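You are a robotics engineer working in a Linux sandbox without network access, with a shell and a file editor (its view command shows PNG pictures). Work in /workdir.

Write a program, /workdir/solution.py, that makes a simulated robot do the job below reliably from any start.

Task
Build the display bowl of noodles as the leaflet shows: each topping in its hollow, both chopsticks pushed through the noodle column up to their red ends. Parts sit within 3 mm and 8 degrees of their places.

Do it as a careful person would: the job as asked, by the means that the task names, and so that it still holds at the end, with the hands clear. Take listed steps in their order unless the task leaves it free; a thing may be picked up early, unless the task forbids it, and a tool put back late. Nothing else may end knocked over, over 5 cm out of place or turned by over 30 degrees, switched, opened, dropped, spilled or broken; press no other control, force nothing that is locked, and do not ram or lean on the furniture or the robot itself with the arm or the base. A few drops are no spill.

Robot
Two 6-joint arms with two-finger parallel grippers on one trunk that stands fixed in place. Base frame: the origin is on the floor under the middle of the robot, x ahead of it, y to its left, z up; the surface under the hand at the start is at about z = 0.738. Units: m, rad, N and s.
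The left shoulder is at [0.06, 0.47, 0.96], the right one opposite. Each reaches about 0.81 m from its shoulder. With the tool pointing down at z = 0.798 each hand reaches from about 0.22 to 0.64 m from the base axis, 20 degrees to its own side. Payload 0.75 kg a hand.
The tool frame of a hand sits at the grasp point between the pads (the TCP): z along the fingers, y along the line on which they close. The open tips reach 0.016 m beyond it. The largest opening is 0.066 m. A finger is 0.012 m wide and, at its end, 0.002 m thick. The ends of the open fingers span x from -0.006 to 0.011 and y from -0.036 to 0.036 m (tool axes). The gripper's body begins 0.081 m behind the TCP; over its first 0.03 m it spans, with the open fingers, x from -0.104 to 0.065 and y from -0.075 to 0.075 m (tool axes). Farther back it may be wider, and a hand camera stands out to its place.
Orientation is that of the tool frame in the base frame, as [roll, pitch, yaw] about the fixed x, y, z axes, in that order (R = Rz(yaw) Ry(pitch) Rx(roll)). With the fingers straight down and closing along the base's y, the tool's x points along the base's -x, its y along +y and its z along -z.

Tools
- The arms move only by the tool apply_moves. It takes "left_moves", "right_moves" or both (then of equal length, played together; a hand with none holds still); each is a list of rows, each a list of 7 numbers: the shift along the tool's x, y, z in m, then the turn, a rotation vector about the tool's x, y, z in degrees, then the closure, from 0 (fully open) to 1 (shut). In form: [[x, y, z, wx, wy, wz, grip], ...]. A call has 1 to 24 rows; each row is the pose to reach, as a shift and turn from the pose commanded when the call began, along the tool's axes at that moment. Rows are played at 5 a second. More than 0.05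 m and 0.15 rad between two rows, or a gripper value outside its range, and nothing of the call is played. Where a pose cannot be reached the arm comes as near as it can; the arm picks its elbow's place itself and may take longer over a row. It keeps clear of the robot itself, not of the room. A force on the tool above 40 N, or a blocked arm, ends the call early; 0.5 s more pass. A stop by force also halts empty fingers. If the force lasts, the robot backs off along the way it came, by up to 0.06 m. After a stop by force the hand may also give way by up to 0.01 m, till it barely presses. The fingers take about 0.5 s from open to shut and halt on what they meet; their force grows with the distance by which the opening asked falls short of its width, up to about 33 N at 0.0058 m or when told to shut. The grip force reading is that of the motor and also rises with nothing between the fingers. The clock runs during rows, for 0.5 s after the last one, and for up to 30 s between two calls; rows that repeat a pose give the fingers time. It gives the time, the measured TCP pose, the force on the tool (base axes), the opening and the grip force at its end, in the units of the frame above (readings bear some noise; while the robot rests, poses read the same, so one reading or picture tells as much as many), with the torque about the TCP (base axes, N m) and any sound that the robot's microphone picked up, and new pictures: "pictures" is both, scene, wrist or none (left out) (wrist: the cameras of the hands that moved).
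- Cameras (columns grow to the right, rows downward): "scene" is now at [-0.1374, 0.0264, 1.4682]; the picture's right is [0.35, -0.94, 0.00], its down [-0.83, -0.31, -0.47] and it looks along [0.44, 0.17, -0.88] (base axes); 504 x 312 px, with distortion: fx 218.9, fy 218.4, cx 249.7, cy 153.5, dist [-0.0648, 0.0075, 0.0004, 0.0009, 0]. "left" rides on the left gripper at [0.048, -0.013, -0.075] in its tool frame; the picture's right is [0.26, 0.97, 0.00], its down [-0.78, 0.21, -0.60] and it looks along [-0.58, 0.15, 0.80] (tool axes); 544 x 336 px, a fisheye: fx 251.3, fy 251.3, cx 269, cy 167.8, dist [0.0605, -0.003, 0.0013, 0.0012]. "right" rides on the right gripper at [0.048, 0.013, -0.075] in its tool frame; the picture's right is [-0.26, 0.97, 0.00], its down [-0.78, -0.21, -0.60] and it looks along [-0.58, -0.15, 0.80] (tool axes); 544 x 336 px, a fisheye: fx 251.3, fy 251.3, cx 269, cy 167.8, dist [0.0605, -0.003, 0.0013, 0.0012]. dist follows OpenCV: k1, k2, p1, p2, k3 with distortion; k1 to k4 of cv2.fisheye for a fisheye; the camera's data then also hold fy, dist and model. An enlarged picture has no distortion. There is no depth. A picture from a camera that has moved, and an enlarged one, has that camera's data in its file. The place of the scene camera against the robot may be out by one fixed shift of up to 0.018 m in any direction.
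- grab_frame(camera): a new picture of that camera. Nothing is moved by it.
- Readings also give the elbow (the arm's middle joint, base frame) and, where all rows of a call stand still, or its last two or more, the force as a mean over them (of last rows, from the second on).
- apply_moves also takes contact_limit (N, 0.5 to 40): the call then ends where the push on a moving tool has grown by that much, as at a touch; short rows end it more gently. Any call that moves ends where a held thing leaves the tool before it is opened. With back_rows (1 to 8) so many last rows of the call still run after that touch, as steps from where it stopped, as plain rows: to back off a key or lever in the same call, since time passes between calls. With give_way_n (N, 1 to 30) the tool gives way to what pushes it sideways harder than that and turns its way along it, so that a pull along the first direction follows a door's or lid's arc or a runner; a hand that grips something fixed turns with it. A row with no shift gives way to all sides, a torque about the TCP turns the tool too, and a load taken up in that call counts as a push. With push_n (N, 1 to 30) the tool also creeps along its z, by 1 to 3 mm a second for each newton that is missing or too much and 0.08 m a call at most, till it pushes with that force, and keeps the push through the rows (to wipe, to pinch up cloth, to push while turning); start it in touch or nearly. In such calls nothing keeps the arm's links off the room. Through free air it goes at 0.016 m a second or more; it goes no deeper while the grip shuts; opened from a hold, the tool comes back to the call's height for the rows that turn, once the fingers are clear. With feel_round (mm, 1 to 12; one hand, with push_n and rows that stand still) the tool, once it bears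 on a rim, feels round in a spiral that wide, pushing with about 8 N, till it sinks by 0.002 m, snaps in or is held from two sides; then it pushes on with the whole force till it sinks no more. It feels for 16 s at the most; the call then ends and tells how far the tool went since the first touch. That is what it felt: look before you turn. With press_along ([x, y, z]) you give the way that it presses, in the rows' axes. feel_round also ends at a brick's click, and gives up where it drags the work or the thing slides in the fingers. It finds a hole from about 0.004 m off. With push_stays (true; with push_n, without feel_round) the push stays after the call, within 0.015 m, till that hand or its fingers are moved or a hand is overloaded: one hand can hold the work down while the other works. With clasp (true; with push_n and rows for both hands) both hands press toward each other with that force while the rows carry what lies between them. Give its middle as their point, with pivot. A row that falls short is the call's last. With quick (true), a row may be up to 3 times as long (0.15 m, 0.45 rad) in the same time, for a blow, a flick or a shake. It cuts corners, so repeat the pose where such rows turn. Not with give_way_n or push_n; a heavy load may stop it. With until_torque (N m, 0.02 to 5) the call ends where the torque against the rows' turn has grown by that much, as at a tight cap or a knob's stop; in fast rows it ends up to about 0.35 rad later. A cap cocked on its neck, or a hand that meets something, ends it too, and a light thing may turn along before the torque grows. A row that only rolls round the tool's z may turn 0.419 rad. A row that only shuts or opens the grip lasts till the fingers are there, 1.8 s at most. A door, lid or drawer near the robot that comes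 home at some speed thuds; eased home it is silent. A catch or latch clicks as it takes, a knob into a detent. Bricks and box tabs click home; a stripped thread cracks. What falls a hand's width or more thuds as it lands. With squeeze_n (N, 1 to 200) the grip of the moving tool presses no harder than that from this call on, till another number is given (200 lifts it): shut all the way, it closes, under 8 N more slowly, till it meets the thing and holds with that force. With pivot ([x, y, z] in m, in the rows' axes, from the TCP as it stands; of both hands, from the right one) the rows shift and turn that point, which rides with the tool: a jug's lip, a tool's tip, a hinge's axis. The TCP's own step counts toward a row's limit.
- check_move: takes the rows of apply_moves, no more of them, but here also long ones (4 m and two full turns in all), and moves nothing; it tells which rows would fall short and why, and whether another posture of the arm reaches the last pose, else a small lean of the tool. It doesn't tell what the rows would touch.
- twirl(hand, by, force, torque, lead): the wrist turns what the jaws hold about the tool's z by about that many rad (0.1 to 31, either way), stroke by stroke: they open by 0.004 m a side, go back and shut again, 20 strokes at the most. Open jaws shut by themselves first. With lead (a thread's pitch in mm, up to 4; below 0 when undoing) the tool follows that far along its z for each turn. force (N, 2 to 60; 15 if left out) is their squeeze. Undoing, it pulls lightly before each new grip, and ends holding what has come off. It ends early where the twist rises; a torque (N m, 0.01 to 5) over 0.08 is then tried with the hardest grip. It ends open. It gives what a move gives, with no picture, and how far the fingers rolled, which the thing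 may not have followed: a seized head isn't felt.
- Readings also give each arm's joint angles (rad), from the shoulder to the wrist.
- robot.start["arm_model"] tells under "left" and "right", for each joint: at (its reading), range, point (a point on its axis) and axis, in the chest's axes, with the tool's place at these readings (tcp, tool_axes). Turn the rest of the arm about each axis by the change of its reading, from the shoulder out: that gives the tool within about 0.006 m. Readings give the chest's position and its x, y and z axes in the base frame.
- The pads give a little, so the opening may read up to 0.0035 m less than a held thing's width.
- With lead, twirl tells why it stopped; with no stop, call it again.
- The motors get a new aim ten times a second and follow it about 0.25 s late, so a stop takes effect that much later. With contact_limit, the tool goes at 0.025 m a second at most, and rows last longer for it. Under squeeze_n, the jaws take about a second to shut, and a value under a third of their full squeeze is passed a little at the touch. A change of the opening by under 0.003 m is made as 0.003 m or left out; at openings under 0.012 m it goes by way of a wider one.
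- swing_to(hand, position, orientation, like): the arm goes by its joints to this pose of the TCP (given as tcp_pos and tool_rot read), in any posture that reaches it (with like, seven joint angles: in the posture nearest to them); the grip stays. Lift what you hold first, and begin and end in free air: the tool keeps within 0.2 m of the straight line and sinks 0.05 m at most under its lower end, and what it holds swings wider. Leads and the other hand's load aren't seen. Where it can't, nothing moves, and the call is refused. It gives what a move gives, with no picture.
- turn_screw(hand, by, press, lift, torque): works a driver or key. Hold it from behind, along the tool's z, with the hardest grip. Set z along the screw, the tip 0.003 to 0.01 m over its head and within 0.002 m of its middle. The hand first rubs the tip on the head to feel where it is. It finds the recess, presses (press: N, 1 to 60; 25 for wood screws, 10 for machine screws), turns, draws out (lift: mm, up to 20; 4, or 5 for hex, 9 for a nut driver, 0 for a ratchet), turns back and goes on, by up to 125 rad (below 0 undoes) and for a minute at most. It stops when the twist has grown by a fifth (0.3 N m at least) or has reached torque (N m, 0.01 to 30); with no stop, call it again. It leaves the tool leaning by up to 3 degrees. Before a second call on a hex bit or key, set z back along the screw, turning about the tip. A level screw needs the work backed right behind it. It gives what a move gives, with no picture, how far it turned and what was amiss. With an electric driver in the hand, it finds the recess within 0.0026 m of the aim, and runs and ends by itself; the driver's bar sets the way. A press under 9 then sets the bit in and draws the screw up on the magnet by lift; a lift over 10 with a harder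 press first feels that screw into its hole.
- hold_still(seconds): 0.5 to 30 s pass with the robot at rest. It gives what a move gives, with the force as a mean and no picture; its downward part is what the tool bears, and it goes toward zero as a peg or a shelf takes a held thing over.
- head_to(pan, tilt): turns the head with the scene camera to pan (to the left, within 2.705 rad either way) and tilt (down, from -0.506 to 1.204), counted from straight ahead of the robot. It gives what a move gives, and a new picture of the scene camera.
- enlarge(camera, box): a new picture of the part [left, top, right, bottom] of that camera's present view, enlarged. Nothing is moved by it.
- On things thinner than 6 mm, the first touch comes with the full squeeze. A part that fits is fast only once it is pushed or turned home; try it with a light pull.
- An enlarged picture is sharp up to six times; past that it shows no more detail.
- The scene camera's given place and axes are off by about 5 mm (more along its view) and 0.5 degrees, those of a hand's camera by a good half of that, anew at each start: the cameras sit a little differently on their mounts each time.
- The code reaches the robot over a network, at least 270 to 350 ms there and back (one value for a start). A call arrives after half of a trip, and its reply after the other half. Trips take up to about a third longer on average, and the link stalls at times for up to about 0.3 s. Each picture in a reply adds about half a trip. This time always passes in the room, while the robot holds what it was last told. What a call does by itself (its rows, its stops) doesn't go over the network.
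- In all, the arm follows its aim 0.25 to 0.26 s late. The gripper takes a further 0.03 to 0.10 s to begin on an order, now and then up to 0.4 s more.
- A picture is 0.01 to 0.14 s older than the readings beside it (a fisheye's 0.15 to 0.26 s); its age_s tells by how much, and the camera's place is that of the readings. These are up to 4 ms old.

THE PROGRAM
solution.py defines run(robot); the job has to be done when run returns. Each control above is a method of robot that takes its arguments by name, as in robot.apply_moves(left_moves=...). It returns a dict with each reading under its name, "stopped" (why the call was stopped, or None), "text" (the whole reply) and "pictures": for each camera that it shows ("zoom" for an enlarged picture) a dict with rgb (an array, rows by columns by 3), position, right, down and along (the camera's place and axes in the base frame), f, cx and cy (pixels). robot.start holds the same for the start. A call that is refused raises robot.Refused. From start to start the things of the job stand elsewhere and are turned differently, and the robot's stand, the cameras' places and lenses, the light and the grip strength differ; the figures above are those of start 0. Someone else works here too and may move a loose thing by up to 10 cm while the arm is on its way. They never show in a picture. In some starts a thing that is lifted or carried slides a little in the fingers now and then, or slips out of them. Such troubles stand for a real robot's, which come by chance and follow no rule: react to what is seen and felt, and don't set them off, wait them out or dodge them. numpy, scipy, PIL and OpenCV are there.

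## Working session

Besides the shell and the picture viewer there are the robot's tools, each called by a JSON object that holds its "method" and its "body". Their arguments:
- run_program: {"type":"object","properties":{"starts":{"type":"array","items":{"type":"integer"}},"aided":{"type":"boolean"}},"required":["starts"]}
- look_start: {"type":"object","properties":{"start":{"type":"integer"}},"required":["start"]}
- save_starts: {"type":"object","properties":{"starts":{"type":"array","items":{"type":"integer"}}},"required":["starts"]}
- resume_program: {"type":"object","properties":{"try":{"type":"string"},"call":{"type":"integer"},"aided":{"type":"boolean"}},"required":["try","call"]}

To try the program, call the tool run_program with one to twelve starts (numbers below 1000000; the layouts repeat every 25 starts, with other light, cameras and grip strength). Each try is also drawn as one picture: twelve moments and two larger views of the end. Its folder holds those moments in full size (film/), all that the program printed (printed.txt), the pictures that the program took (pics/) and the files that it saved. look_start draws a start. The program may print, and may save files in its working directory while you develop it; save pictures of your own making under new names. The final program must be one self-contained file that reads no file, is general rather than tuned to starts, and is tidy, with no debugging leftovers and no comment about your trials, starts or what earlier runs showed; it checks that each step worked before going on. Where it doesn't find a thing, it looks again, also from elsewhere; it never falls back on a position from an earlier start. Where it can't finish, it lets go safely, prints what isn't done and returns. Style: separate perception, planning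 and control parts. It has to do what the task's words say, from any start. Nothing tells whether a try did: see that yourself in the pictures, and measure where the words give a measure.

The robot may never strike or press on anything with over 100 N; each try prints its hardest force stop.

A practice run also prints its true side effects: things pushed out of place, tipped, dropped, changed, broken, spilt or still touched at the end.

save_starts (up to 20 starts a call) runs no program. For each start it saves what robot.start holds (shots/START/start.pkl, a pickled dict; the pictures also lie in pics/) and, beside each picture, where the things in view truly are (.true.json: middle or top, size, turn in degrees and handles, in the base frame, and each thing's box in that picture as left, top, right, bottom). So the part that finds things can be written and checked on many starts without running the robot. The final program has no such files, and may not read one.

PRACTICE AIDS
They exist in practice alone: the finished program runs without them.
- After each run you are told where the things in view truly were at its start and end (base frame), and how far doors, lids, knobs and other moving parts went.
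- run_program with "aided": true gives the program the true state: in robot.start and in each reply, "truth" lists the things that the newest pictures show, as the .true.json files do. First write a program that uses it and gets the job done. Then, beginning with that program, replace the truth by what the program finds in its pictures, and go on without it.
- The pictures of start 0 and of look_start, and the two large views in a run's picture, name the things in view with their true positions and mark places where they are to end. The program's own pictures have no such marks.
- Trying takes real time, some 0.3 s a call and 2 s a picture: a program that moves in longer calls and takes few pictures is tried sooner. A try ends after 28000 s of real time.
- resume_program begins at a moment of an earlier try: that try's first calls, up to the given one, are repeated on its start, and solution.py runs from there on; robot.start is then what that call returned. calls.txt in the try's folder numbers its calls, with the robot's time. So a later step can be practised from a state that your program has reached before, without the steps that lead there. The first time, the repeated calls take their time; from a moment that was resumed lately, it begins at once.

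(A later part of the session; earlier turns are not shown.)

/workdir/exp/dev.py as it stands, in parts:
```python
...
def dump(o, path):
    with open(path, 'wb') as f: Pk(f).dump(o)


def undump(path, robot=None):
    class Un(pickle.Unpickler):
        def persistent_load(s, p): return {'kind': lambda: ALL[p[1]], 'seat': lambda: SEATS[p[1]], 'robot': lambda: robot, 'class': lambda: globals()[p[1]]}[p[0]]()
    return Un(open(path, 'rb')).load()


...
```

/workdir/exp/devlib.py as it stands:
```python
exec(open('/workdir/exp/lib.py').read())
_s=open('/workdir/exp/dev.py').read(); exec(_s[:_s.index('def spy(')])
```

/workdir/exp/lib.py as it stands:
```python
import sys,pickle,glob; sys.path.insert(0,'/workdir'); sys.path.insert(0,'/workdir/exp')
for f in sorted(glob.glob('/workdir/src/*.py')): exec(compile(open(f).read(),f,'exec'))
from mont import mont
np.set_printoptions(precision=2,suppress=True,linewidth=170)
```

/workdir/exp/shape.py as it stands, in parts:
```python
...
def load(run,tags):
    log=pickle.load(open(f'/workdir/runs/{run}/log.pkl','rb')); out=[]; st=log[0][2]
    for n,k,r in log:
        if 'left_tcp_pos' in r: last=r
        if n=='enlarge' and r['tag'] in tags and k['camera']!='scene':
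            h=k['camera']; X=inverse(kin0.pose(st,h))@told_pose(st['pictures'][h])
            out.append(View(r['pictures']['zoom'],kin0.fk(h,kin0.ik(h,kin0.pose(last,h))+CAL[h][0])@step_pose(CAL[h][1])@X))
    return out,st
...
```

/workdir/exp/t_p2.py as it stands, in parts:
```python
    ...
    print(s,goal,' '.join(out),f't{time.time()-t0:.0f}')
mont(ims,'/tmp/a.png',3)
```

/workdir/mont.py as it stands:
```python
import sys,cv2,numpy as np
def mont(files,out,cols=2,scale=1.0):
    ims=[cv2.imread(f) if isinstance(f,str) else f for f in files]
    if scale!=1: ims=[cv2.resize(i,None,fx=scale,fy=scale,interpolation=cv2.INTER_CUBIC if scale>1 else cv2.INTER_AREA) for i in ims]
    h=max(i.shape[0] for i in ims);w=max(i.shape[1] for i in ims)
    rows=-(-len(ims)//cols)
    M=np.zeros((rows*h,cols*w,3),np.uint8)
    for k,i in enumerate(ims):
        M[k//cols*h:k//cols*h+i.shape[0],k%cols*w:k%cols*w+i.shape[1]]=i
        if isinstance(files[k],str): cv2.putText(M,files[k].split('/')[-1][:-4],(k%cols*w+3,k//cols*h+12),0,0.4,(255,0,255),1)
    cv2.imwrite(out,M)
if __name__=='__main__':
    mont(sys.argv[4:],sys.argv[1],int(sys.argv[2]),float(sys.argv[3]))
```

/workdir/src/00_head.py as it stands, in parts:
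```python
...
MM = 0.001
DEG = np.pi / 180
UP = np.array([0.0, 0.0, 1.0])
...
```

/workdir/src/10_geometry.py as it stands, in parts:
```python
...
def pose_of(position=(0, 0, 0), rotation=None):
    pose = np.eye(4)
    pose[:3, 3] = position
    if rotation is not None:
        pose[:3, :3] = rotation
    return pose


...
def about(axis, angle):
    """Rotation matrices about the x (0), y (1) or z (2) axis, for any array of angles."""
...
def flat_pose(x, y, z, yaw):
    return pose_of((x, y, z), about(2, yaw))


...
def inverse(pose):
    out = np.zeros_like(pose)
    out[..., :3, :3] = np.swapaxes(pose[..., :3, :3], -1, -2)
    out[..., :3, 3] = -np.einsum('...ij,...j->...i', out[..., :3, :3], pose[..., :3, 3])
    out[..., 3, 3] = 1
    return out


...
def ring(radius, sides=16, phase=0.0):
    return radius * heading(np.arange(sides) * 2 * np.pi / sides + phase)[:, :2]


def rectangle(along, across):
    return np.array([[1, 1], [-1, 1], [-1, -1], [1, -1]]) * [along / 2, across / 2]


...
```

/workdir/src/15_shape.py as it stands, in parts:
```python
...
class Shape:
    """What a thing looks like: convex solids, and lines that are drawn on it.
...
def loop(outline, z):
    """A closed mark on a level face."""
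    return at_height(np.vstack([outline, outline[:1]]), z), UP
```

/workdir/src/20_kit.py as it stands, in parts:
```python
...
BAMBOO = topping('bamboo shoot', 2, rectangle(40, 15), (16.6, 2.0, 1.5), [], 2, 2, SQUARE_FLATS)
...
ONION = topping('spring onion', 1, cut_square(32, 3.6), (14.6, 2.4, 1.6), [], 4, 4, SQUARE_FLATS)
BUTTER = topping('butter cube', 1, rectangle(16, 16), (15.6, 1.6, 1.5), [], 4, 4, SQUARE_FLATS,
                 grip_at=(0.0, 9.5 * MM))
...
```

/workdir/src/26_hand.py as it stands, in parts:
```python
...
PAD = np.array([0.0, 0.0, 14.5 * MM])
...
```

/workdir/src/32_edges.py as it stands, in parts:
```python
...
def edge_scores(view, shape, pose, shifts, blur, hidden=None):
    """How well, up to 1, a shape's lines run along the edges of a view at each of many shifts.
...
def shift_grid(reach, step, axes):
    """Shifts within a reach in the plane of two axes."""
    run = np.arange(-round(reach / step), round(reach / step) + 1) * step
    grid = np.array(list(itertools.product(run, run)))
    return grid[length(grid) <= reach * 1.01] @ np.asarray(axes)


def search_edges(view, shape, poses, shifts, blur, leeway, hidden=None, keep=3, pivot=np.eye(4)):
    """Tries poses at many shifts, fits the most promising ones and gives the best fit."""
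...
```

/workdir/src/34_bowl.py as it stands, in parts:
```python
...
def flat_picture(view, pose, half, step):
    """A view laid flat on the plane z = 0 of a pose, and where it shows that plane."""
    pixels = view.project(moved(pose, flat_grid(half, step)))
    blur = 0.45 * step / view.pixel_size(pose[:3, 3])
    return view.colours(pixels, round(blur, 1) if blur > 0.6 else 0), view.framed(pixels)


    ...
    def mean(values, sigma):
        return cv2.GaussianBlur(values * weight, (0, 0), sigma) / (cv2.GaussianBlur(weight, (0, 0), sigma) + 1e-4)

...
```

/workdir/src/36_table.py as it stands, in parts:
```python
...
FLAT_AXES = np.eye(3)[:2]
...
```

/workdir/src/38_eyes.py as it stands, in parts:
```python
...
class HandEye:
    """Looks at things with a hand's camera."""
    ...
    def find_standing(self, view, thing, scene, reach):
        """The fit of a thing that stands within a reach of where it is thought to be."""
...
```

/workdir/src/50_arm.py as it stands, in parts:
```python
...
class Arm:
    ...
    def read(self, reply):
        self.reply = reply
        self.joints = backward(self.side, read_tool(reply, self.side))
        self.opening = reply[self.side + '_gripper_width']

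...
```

```bash
cd /workdir; cut -c1-150 runs/017_start17/trace.txt | grep -v '^  ' | head -80; python3 mont.py /tmp/m.png 4 0.7 $(ls runs/017_start17/v*.jpg | tail -8)
```

```text
[259] MOVE pork slice left (259.3 492.8) [7] t=0
[262]   standing pork slice 0.88 (-0.1 -1.2 0.3 -0.1 -0.0 -1.3)
[266]   picked pork slice w 48.4 cost 1.1 pitch 10 7
[268]   held 0.84 (-0.1 -0.1 -0.3 -0.2 0.3 -0.3) sd (0.1 0.1 0.2 0.6 0.5 1.1)
[268]   bowl (69, '(0.2 0.4 0.2 -0.1 -0.1 -0.0)')
[270]   enter 0 True (0.4 0.4 -5.3 0.0 -0.3 -0.2) [3.2, -7.5, 13.4]
[271]   held 0.84 (0.4 0.0 -0.4 -0.1 -1.3 -0.4) sd (0.2 0.1 0.3 0.7 0.9 1.3)
[271]   bowl (87, '(0.3 0.3 -0.0 -0.0 0.0 0.0)')
[271]   holds True (0.7 0.5 -0.7 -0.2 -1.7 -0.6)
[271]   let go (-66.2 -55.2 -5.7) [3.2, -7.5, 13.4]
[275]   bowl (91, '(0.3 0.1 -0.4 0.0 -0.0 -0.0)')
[275]   seated pork slice 0.86 (0.2 0.4 0.0 -0.0 0.0 -0.5)
[275]   standing pork slice 0.88 (0.1 0.4 0.1 -0.2 0.1 -2.5)
[275] MOVE spring onion right (420.1 -377.0) [10] t=568.1
[279]   standing spring onion 0.90 (0.7 -1.3 0.9 -0.7 -0.8 -0.4)
[281]   picked spring onion w 30.7 cost 0.3 pitch 10 10
[284]   held 0.74 (0.8 0.3 2.8 0.2 -16.9 0.3) sd (0.1 0.1 0.2 0.9 1.7 0.5)
[284]   bowl (84, '(-0.2 0.1 0.3 -0.0 -0.1 0.0)')
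[287]   enter 0 False (1.2 -0.5 1.1 -0.2 0.1 0.4) [7.2, 15.1, 4.3]
[289]   held 0.79 (-1.1 -0.1 -1.9 -0.5 12.4 -0.3) sd (0.2 0.1 0.2 0.7 1.1 0.6)
[289]   bowl (91, '(-0.3 0.4 -0.1 0.1 -0.1 -0.0)')
[294]   enter 1 True (0.6 -1.3 -3.6 -0.3 0.0 -0.0) [-13.0, -21.5, 4.5]
[295]   held 0.81 (-0.0 -0.1 -0.0 -0.5 0.5 0.5) sd (0.2 0.1 0.3 0.8 1.3 0.7)
[295]   bowl (103, '(-0.5 0.7 0.1 -0.1 -0.1 0.3)')
[295]   holds True (0.7 -0.5 1.4 -0.9 0.6 0.1)
[295]   let go (50.7 63.0 -3.6) [-13.0, -21.5, 4.5]
[299]   bowl (107, '(-0.3 0.4 -0.3 0.0 -0.1 0.5)')
[299]   seated spring onion 0.85 (0.3 -0.2 0.1 -0.0 -0.0 -1.3)
[299]   standing spring onion 0.84 (0.3 -0.1 0.0 0.0 -0.1 -1.7)
[299] MOVE sweetcorn right (362.9 -279.0) [9] t=617.3
[303]   standing sweetcorn 0.90 (-1.2 1.1 0.2 0.3 0.1 91.5)
[306]   picked sweetcorn w 40.3 cost 0.0 pitch -0 9
[308]   held 0.78 (-0.2 -0.6 0.1 -0.1 -0.3 0.3) sd (0.1 0.1 0.2 0.5 0.5 0.8)
[308]   bowl (98, '(-0.5 0.4 0.3 -0.0 0.0 0.4)')
[313]   enter 0 True (-0.6 -0.4 -4.8 -0.0 0.0 0.1) [7.6, 10.4, 6.9]
[314]   held 0.79 (0.0 0.0 0.0 0.3 -0.2 -0.0) sd (0.3 0.1 0.4 0.6 0.8 0.9)
[314]   bowl (120, '(-0.4 0.4 0.1 -0.0 0.0 0.4)')
[314]   holds True (-0.4 -0.4 0.4 0.3 -0.2 0.1)
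[314]   let go (84.4 27.2 -4.6) [7.6, 10.4, 6.9]
[318]   bowl (124, '(-0.5 0.3 -0.1 -0.0 0.1 0.4)')
[318]   seated sweetcorn 0.89 (-0.1 -0.7 0.3 0.1 -0.1 0.0)
[318]   standing sweetcorn 0.89 (-0.0 -0.6 0.4 0.3 -0.2 0.1)
[318] MOVE mushroom left (569.0 527.5) [11] t=654.1
[323]   standing mushroom 0.80 (-3.2 -0.2 1.0 0.1 -0.7 120.0)
[329]   picked mushroom w 34.1 cost 0.0 pitch -0 11
[331]   held 0.86 (-0.1 0.4 0.6 -0.2 0.1 -0.3) sd (0.1 0.1 0.3 0.4 0.4 0.4)
[331]   bowl (93, '(0.4 0.3 0.7 0.1 -0.0 0.5)')
[334]   enter 0 True (-0.6 -0.3 -5.4 -0.1 0.1 -0.3) [7.2, -6.2, 10.4]
[335]   held 0.81 (0.3 -0.8 -0.4 -2.0 -0.5 0.0) sd (0.5 0.2 0.7 0.6 0.9 0.5)
[335]   bowl (98, '(0.2 0.3 -0.3 -0.0 0.1 0.4)')
[335]   holds True (-0.5 -1.1 0.1 -2.2 -0.4 -0.1)
[335]   let go (-65.0 61.8 -5.0) [7.2, -6.2, 10.4]
[339]   bowl (116, '(0.1 0.1 -0.8 0.1 0.2 0.4)')
[339]   seated mushroom 0.87 (-0.6 -0.2 0.5 -0.0 0.0 0.1)
[339]   standing mushroom 0.85 (-0.7 0.1 1.2 0.1 0.0 -0.0)
[339] MOVE butter cube right (573.0 -68.0) [15] t=694.2
[344]   standing butter cube 0.81 (1.2 -0.1 -1.2 0.2 -0.5 2.9)
[350]   picked butter cube w 14.9 cost 3.8 pitch -20 15
[352]   held 0.71 (1.0 -0.4 -0.4 0.9 -0.2 0.1) sd (0.2 0.1 0.4 0.7 1.8 0.7)
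[352]   bowl (89, '(-1.0 0.8 -0.4 -0.1 -0.2 0.2)')
[354]   enter 0 True (1.3 -0.1 -4.9 0.0 -0.4 -0.1) [5.7, 7.4, 8.5]
[355]   held 0.63 (-0.2 -0.5 0.6 0.0 -6.0 0.3) sd (1.1 0.7 2.2 0.9 1.8 1.0)
[355]   held 0.61 (-4.7 0.4 2.9 0.1 5.6 0.2) sd (1.6 0.7 2.0 0.9 1.9 1.2)
[355]   bowl (96, '(-0.4 0.7 0.1 0.0 -0.1 0.3)')
[355]   holds False (1.4 -0.0 0.4 0.1 -6.4 0.2)
[357]   held 0.76 (0.6 0.3 -1.3 -0.0 6.1 0.1) sd (0.3 0.1 0.4 0.7 1.8 0.8)
[357]   bowl (92, '(-0.5 0.2 -0.2 0.0 -0.0 0.3)')
[360]   enter 1 True (3.3 -0.1 -5.4 -0.2 -0.5 0.1) [-7.7, -11.6, 2.6]
[361]   held 0.75 (-1.9 0.4 1.0 0.1 5.4 0.1) sd (1.4 0.6 1.8 0.9 1.9 1.2)
[361]   bowl (96, '(-0.4 0.7 -0.1 0.0 -0.1 0.2)')
[361]   holds False (1.0 0.5 0.4 -0.1 4.9 0.2)
[363]   held 0.76 (1.1 -0.2 -0.6 0.3 -0.1 0.6) sd (0.2 0.1 0.4 0.7 1.7 0.7)
[363]   bowl (94, '(-0.2 0.2 -0.4 0.1 -0.1 0.3)')
[367]   enter 2 True (2.7 -0.0 -4.6 0.1 -0.4 -0.1) [0.6, 1.0, 8.5]
[368]   held 0.56 (-4.6 0.3 2.6 -0.0 11.7 0.3) sd (1.5 0.6 1.6 0.9 1.9 1.3)
[368]   held 0.41 (10.2 -0.0 3.3 -0.2 -0.3 0.2) sd (2.5 0.8 3.3 0.9 1.9 1.3)
[368]   bowl (87, '(-0.3 0.6 -0.0 0.1 -0.0 0.2)')
[368]   holds False (-2.2 0.3 2.8 0.0 11.3 0.3)
[370]   held 0.80 (5.4 -0.3 -1.4 0.7 -15.7 -0.6) sd (0.3 0.2 1.4 0.9 1.5 0.6)
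[370]   bowl (90, '(-0.4 0.4 -0.2 0.0 -0.1 0.3)')
```

View /tmp/m.png

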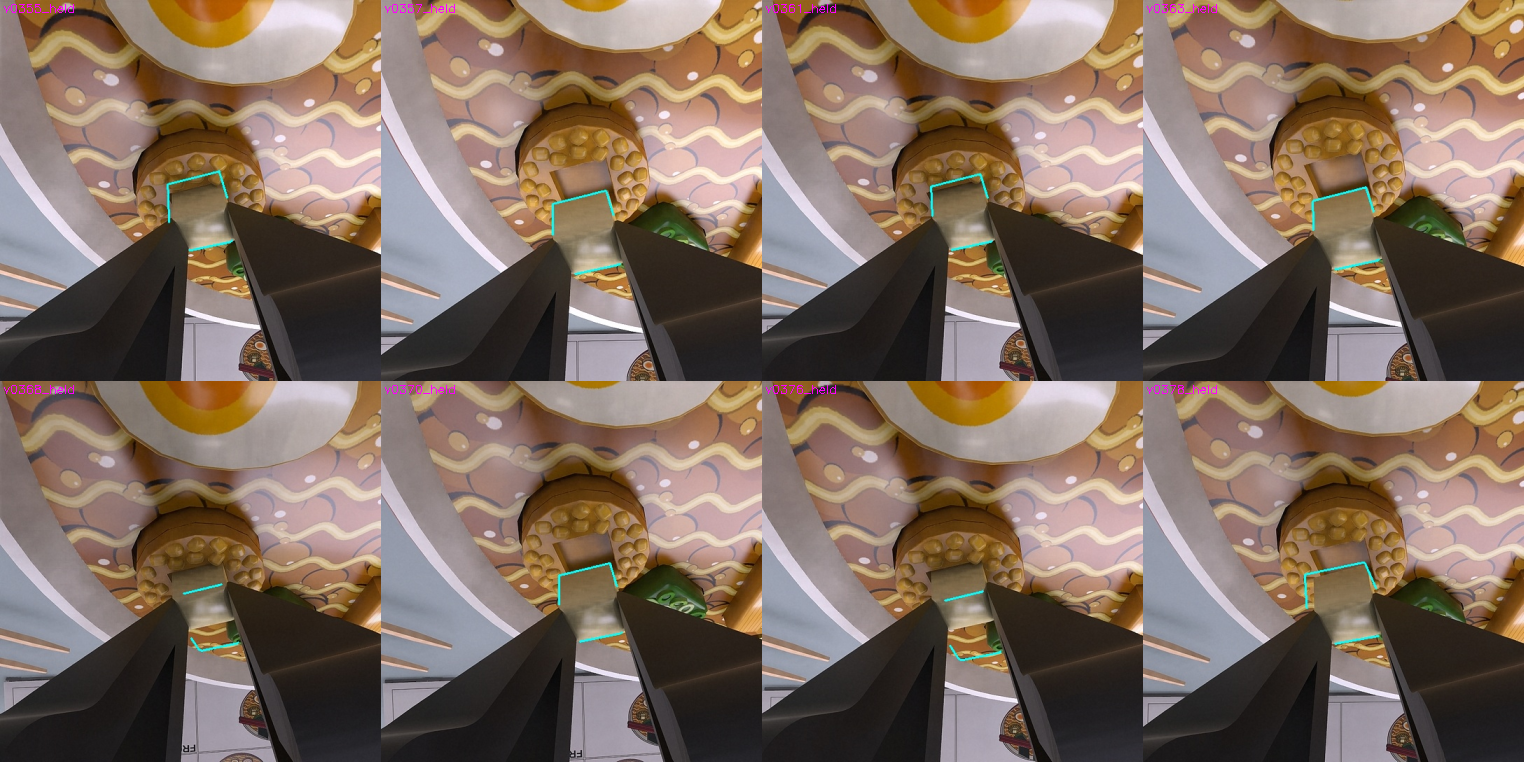

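```bash
cd /workdir && cat > /tmp/a.py <<'E'
exec(open('/workdir/exp/devlib.py').read()); import glob
for f in sorted(glob.glob('runs/017_start17/d*held.pkl'))[:12]+sorted(glob.glob('runs/016_start*/d*held.pkl')):
    view,kind,pose,reach,tool=undump(f); pad=tool@pose_of(PAD); out=[]
    for a in range(-20,21,4):
        s=pad@pose_of(rotation=about(1,a*DEG))@inverse(pad)@pose
        fit=search_edges(view,kind.shape,[s],shift_grid(5*MM,.7*MM,pad[:3,[0,2]].T),.6*MM,np.r_[4*MM,1*MM,4*MM,1*DEG,1*DEG,2*DEG],pivot=inverse(pose)@pad)
        out.append(fit.support)
    print(f[5:-9],kind.name[:5],(np.array(out)*100).round().astype(int))
E
timeout 500 python3 /tmp/a.py; python3 mont.py /tmp/m.png 3 0.9 runs/017_start17/v0279_stand.jpg runs/017_start17/v0284_held.jpg runs/017_start17/v0289_held.jpg
```

```text
017_start17/d0268 pork  [46 53 59 68 83 84 85 77 59 49 44]
017_start17/d0271 pork  [49 58 62 73 83 85 81 77 54 49 42]
017_start17/d0284 sprin [72 72 73 78 72 71 71 72 70 69 67]
017_start17/d0289 sprin [61 71 69 70 72 70 70 78 79 79 69]
017_start17/d0295 sprin [66 70 69 71 81 81 74 74 72 70 67]
017_start17/d0308 sweet [48 49 47 59 73 78 71 50 40 31 31]
017_start17/d0314 sweet [55 58 58 65 76 81 76 60 49 42 36]
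017_start17/d0331 mushr [33 40 44 72 85 86 86 80 62 56 32]
017_start17/d0335 mushr [51 52 54 64 79 80 76 65 58 49 41]
017_start17/d0352 butte [43 52 63 68 70 71 71 69 66 61 59]
017_start17/d0355 butte [50 48 45 48 47 52 53 47 44 45 54]
017_start17/d0357 butte [59 59 59 60 67 73 75 77 76 73 68]
016_start0/d0086 bambo [76 83 74 82 93 93 90 82 69 62 57]
016_start0/d0102 sweet [56 65 72 73 87 93 91 76 53 45 44]
016_start0/d0144 bambo [40 70 71 76 78 80 76 72 66 59 60]
016_start0/d0163 bambo [70 78 79 80 79 74 70 53 58 56 65]
016_start0/d0182 fish  [51 64 73 69 90 91 91 69 65 62 57]
016_start0/d0196 fish  [59 64 70 74 94 94 94 69 66 63 57]
016_start0/d0214 egg h [60 63 72 81 86 87 81 56 52 46 46]
016_start0/d0234 egg h [37 36 43 54 78 80 81 52 40 39 37]
016_start0/d0251 pork  [45 54 49 62 85 86 85 74 54 50 42]
016_start0/d0265 pork  [47 48 49 64 88 88 87 64 56 44 44]
016_start0/d0280 pork  [55 58 63 80 85 86 86 78 54 47 45]
016_start17/d0050 bambo [64 71 66 81 93 92 77 71 69 73 71]
016_start17/d0064 bambo [86 87 65 86 95 92 74 70 72 69 61]
016_start17/d0078 sprin [79 84 86 81 82 83 79 85 85 86 83]
016_start17/d0106 bambo [75 83 71 67 83 84 80 79 57 59 61]
016_start17/d0126 bambo [81 81 80 81 81 85 84 77 67 61 65]
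016_start17/d0142 fish  [59 64 76 77 92 92 92 67 64 55 52]
016_start17/d0159 fish  [50 55 54 68 91 92 92 63 63 47 47]
016_start17/d0193 egg h [61 62 62 70 82 86 80 71 46 48 45]
016_start17/d0216 egg h [58 64 70 76 87 87 86 75 54 49 47]
016_start17/d0234 pork  [49 56 62 71 85 87 85 72 60 39 42]
016_start17/d0251 pork  [47 50 58 67 83 87 86 68 47 42 42]
016_start17/d0267 pork  [52 59 60 76 84 84 81 73 43 46 47]
```

View /tmp/m.png

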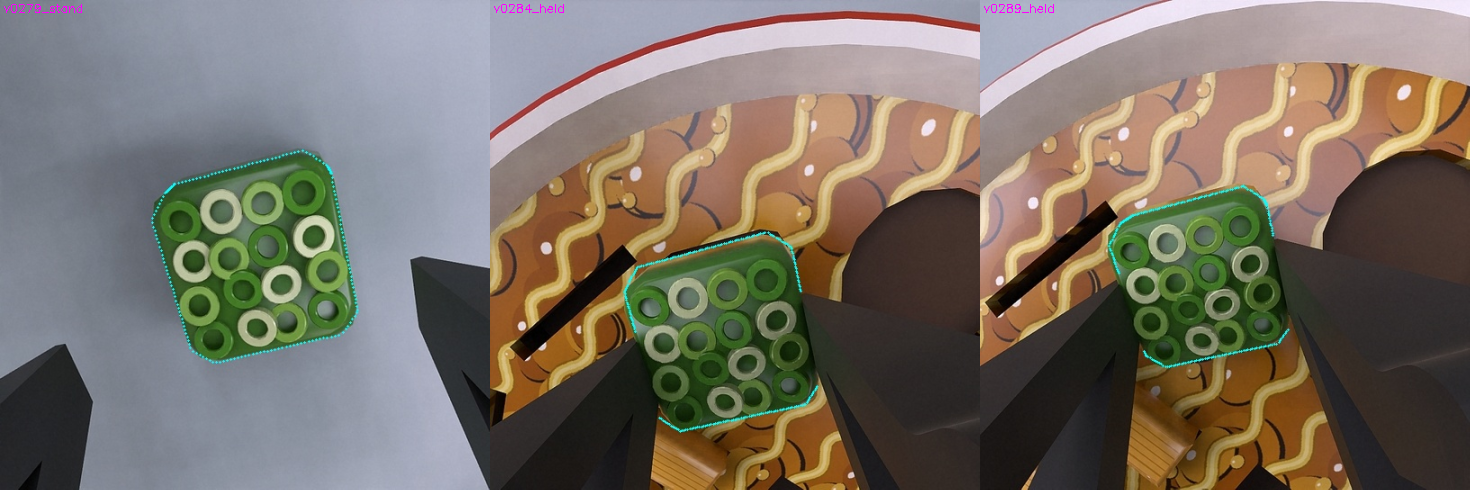

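```bash
cd /workdir && cat > /tmp/a.py <<'E'
exec(open('/workdir/exp/devlib.py').read()); import glob
ims={}; he=HandEye.__new__(HandEye); S=[]
for f in sorted(glob.glob('runs/01*/d*stand.pkl')):
    try: view,thing,scene,reach=undump(f)
    except Exception as e: continue
    if thing.kind in (ONION,BAMBOO,BUTTER):
        try: fit=he.find_standing(view,thing,scene,reach)
        except Exception as e: print(f,e); continue
        z=thing.kind.height+(0.8*MM if thing.kind is ONION else 0)
        im,_=flat_picture(view,fit.pose@pose_of(UP*z),24*MM,0.16*MM); im=im.clip(0,255).astype(np.uint8)[::-1,:,::-1].copy()
        cv2.putText(im,f[5:-10],(2,12),0,.45,(255,0,255)); ims.setdefault(thing.kind.name,[]).append(im); S.append((f,thing.kind.name,fit.pose)); print(f,thing.kind.name,round(fit.support,2))
pickle.dump(S,open('/tmp/S.pkl','wb'))
L=sum([v[:7] for v in ims.values()],[]); L+=[L[0]*0]*(-len(L)%5)
cv2.imwrite('/tmp/a.png',np.vstack([np.hstack(L[i:i+5]) for i in range(0,len(L),5)]))
E
timeout 500 python3 /tmp/a.py
```

```text
runs/011_start15/d0043_stand.pkl bamboo shoot 0.83
runs/012_start15/d0042_stand.pkl bamboo shoot 0.9
runs/012_start15/d0064_stand.pkl bamboo shoot 0.69
runs/012_start15/d0068_stand.pkl bamboo shoot 0.82
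runs/012_start15/d0088_stand.pkl bamboo shoot 0.81
runs/012_start15/d0147_stand.pkl spring onion 0.88
runs/012_start15/d0173_stand.pkl spring onion 0.6
runs/016_start0/d0080_stand.pkl bamboo shoot 0.87
runs/016_start0/d0139_stand.pkl bamboo shoot 0.91
runs/016_start0/d0152_stand.pkl bamboo shoot 0.75
runs/016_start0/d0157_stand.pkl bamboo shoot 0.92
runs/016_start0/d0169_stand.pkl bamboo shoot 0.79
runs/016_start17/d0043_stand.pkl bamboo shoot 0.92
runs/016_start17/d0059_stand.pkl bamboo shoot 0.94
runs/016_start17/d0072_stand.pkl spring onion 0.83
runs/016_start17/d0097_stand.pkl bamboo shoot 0.9
runs/016_start17/d0114_stand.pkl bamboo shoot 0.87
runs/016_start17/d0119_stand.pkl bamboo shoot 0.91
runs/016_start17/d0132_stand.pkl bamboo shoot 0.68
runs/017_start17/d0279_stand.pkl spring onion 0.9
runs/017_start17/d0299_stand.pkl spring onion 0.84
runs/017_start17/d0344_stand.pkl butter cube 0.81
```

View /tmp/a.png

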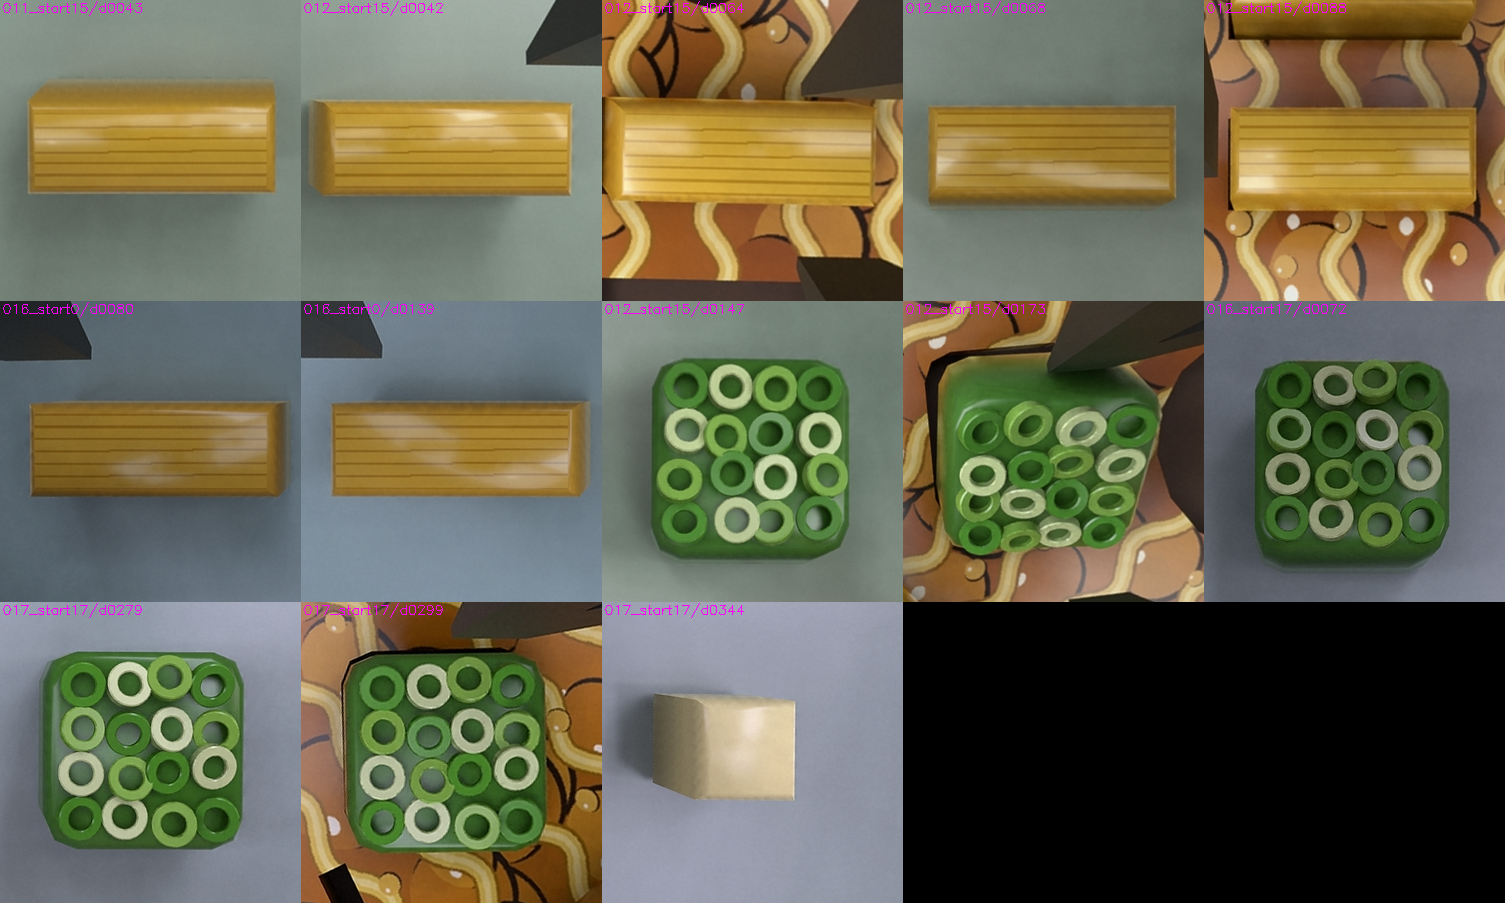

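```bash
cd /workdir && cat > /tmp/a.py <<'E'
exec(open('/workdir/exp/devlib.py').read()); import glob
S=pickle.load(open('/tmp/S.pkl','rb'))
C=np.array([(-3.4,10.9),(3.4,3.7),(-11,-3.5),(10.2,-2.4),(-4,-10.4)])
def rings(C,z,rs=(3.55,1.9)): return [loop(ring(r,12)+c[:2],z) for c in C for r in rs]
V=[]
for f,n,p in S:
    if n==ONION.name and '0173' not in f:
        v=undump(f)[0]; sh=Shape([],rings(C,15.8))
        sc=[edge_scores(v,sh,p@flat_pose(0,0,0,k*np.pi/2),shift_grid(1.5*MM,.2*MM,FLAT_AXES),.25*MM).max() for k in range(4)]; print(np.array(sc))
        V.append((v,p@flat_pose(0,0,0,np.argmax(sc)*np.pi/2)))
g=shift_grid(2*MM,.1*MM,FLAT_AXES)
for c in C:
    R=[]
    for z in np.arange(14.6,18.1,.4):
        sh=Shape([],rings([c],z)); s=np.mean([edge_scores(v,sh,p,g@p[:3,:3].T,.25*MM) for v,p in V],0); R.append((s.max(),z,*(c+g[s.argmax(),:2]*1e3)))
    print(np.array(max(R)),np.array(R)[:,0], np.array(R[4]))
for name,var in ((BAMBOO.name,{(a,b):[loop(rectangle(a,b),16.6)] for a in (36,36.5,37,37.5) for b in (11.5,12,12.5)}),(BUTTER.name,{(a,z):[loop(rectangle(a,a),z)] for a,z in ((16,14),(13,15.6),(16,13),(14,15.6),(15,15))})):
    W=[(undump(f)[0],p) for f,n,p in S if n==name]
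    for k,m in var.items(): print(name,k,np.array([edge_scores(v,Shape([],m),p,shift_grid(.4*MM,.1*MM,FLAT_AXES),.25*MM).max() for v,p in W]))
E
timeout 500 python3 /tmp/a.py; python3 mont.py /tmp/m.png 2 1.3 runs/017_start17/v0344_stand.jpg runs/017_start17/v0352_held.jpg
```

```text
[0.62 0.51 0.7  0.89]
[0.85 0.61 0.52 0.62]
[0.89 0.6  0.51 0.63]
[0.88 0.54 0.49 0.67]
[ 0.85 14.6  -3.2  10.8 ] [0.85 0.84 0.81 0.78 0.74 0.7  0.67 0.63 0.61] [ 0.74 16.2  -3.4  10.6 ]
[ 0.89 14.6   3.7   3.7 ] [0.89 0.88 0.86 0.81 0.76 0.72 0.67 0.63 0.6 ] [ 0.76 16.2   3.4   3.5 ]
[  0.86  15.   -10.9   -3.6 ] [0.84 0.86 0.85 0.84 0.81 0.77 0.72 0.66 0.6 ] [  0.81  16.2  -10.9   -3.6 ]
[ 0.89 14.6  10.7  -2.5 ] [0.89 0.89 0.87 0.84 0.79 0.73 0.66 0.61 0.59] [ 0.79 16.2  10.5  -2.6 ]
[  0.82  15.    -3.8  -10.6 ] [0.81 0.82 0.81 0.79 0.75 0.7  0.65 0.61 0.57] [  0.75  16.2   -3.7  -10.6 ]
bamboo shoot (36, 11.5) [0.49 0.48 0.26 0.51 0.53 0.5  0.51 0.61 0.45 0.73 0.39 0.49 0.54 0.52 0.47 0.29]
bamboo shoot (36, 12) [0.48 0.45 0.2  0.44 0.48 0.52 0.47 0.52 0.41 0.64 0.39 0.46 0.52 0.45 0.44 0.29]
bamboo shoot (36, 12.5) [0.45 0.43 0.2  0.43 0.49 0.51 0.45 0.5  0.36 0.6  0.36 0.41 0.49 0.38 0.42 0.28]
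bamboo shoot (36.5, 11.5) [0.57 0.54 0.31 0.58 0.68 0.59 0.61 0.66 0.51 0.82 0.51 0.57 0.59 0.6  0.53 0.33]
bamboo shoot (36.5, 12) [0.56 0.53 0.26 0.54 0.67 0.61 0.56 0.58 0.47 0.74 0.51 0.55 0.56 0.53 0.54 0.33]
bamboo shoot (36.5, 12.5) [0.54 0.51 0.29 0.53 0.64 0.59 0.56 0.59 0.44 0.72 0.47 0.51 0.58 0.48 0.49 0.3 ]
bamboo shoot (37, 11.5) [0.68 0.7  0.41 0.74 0.77 0.77 0.76 0.79 0.64 0.83 0.63 0.72 0.71 0.71 0.68 0.37]
bamboo shoot (37, 12) [0.69 0.71 0.35 0.71 0.76 0.8  0.74 0.73 0.64 0.76 0.65 0.72 0.71 0.67 0.7  0.36]
bamboo shoot (37, 12.5) [0.67 0.68 0.39 0.72 0.73 0.77 0.73 0.73 0.62 0.76 0.62 0.68 0.73 0.64 0.63 0.39]
bamboo shoot (37.5, 11.5) [0.77 0.78 0.48 0.86 0.8  0.83 0.88 0.84 0.77 0.81 0.79 0.83 0.81 0.82 0.81 0.47]
bamboo shoot (37.5, 12) [0.78 0.8  0.42 0.83 0.78 0.87 0.85 0.79 0.75 0.73 0.81 0.83 0.8  0.79 0.82 0.46]
bamboo shoot (37.5, 12.5) [0.78 0.76 0.44 0.86 0.77 0.85 0.87 0.79 0.78 0.75 0.8  0.81 0.84 0.79 0.8  0.47]
butter cube (16, 14) [0.73]
butter cube (13, 15.6) [0.43]
butter cube (16, 13) [0.7]
butter cube (14, 15.6) [0.7]
butter cube (15, 15) [0.72]
```

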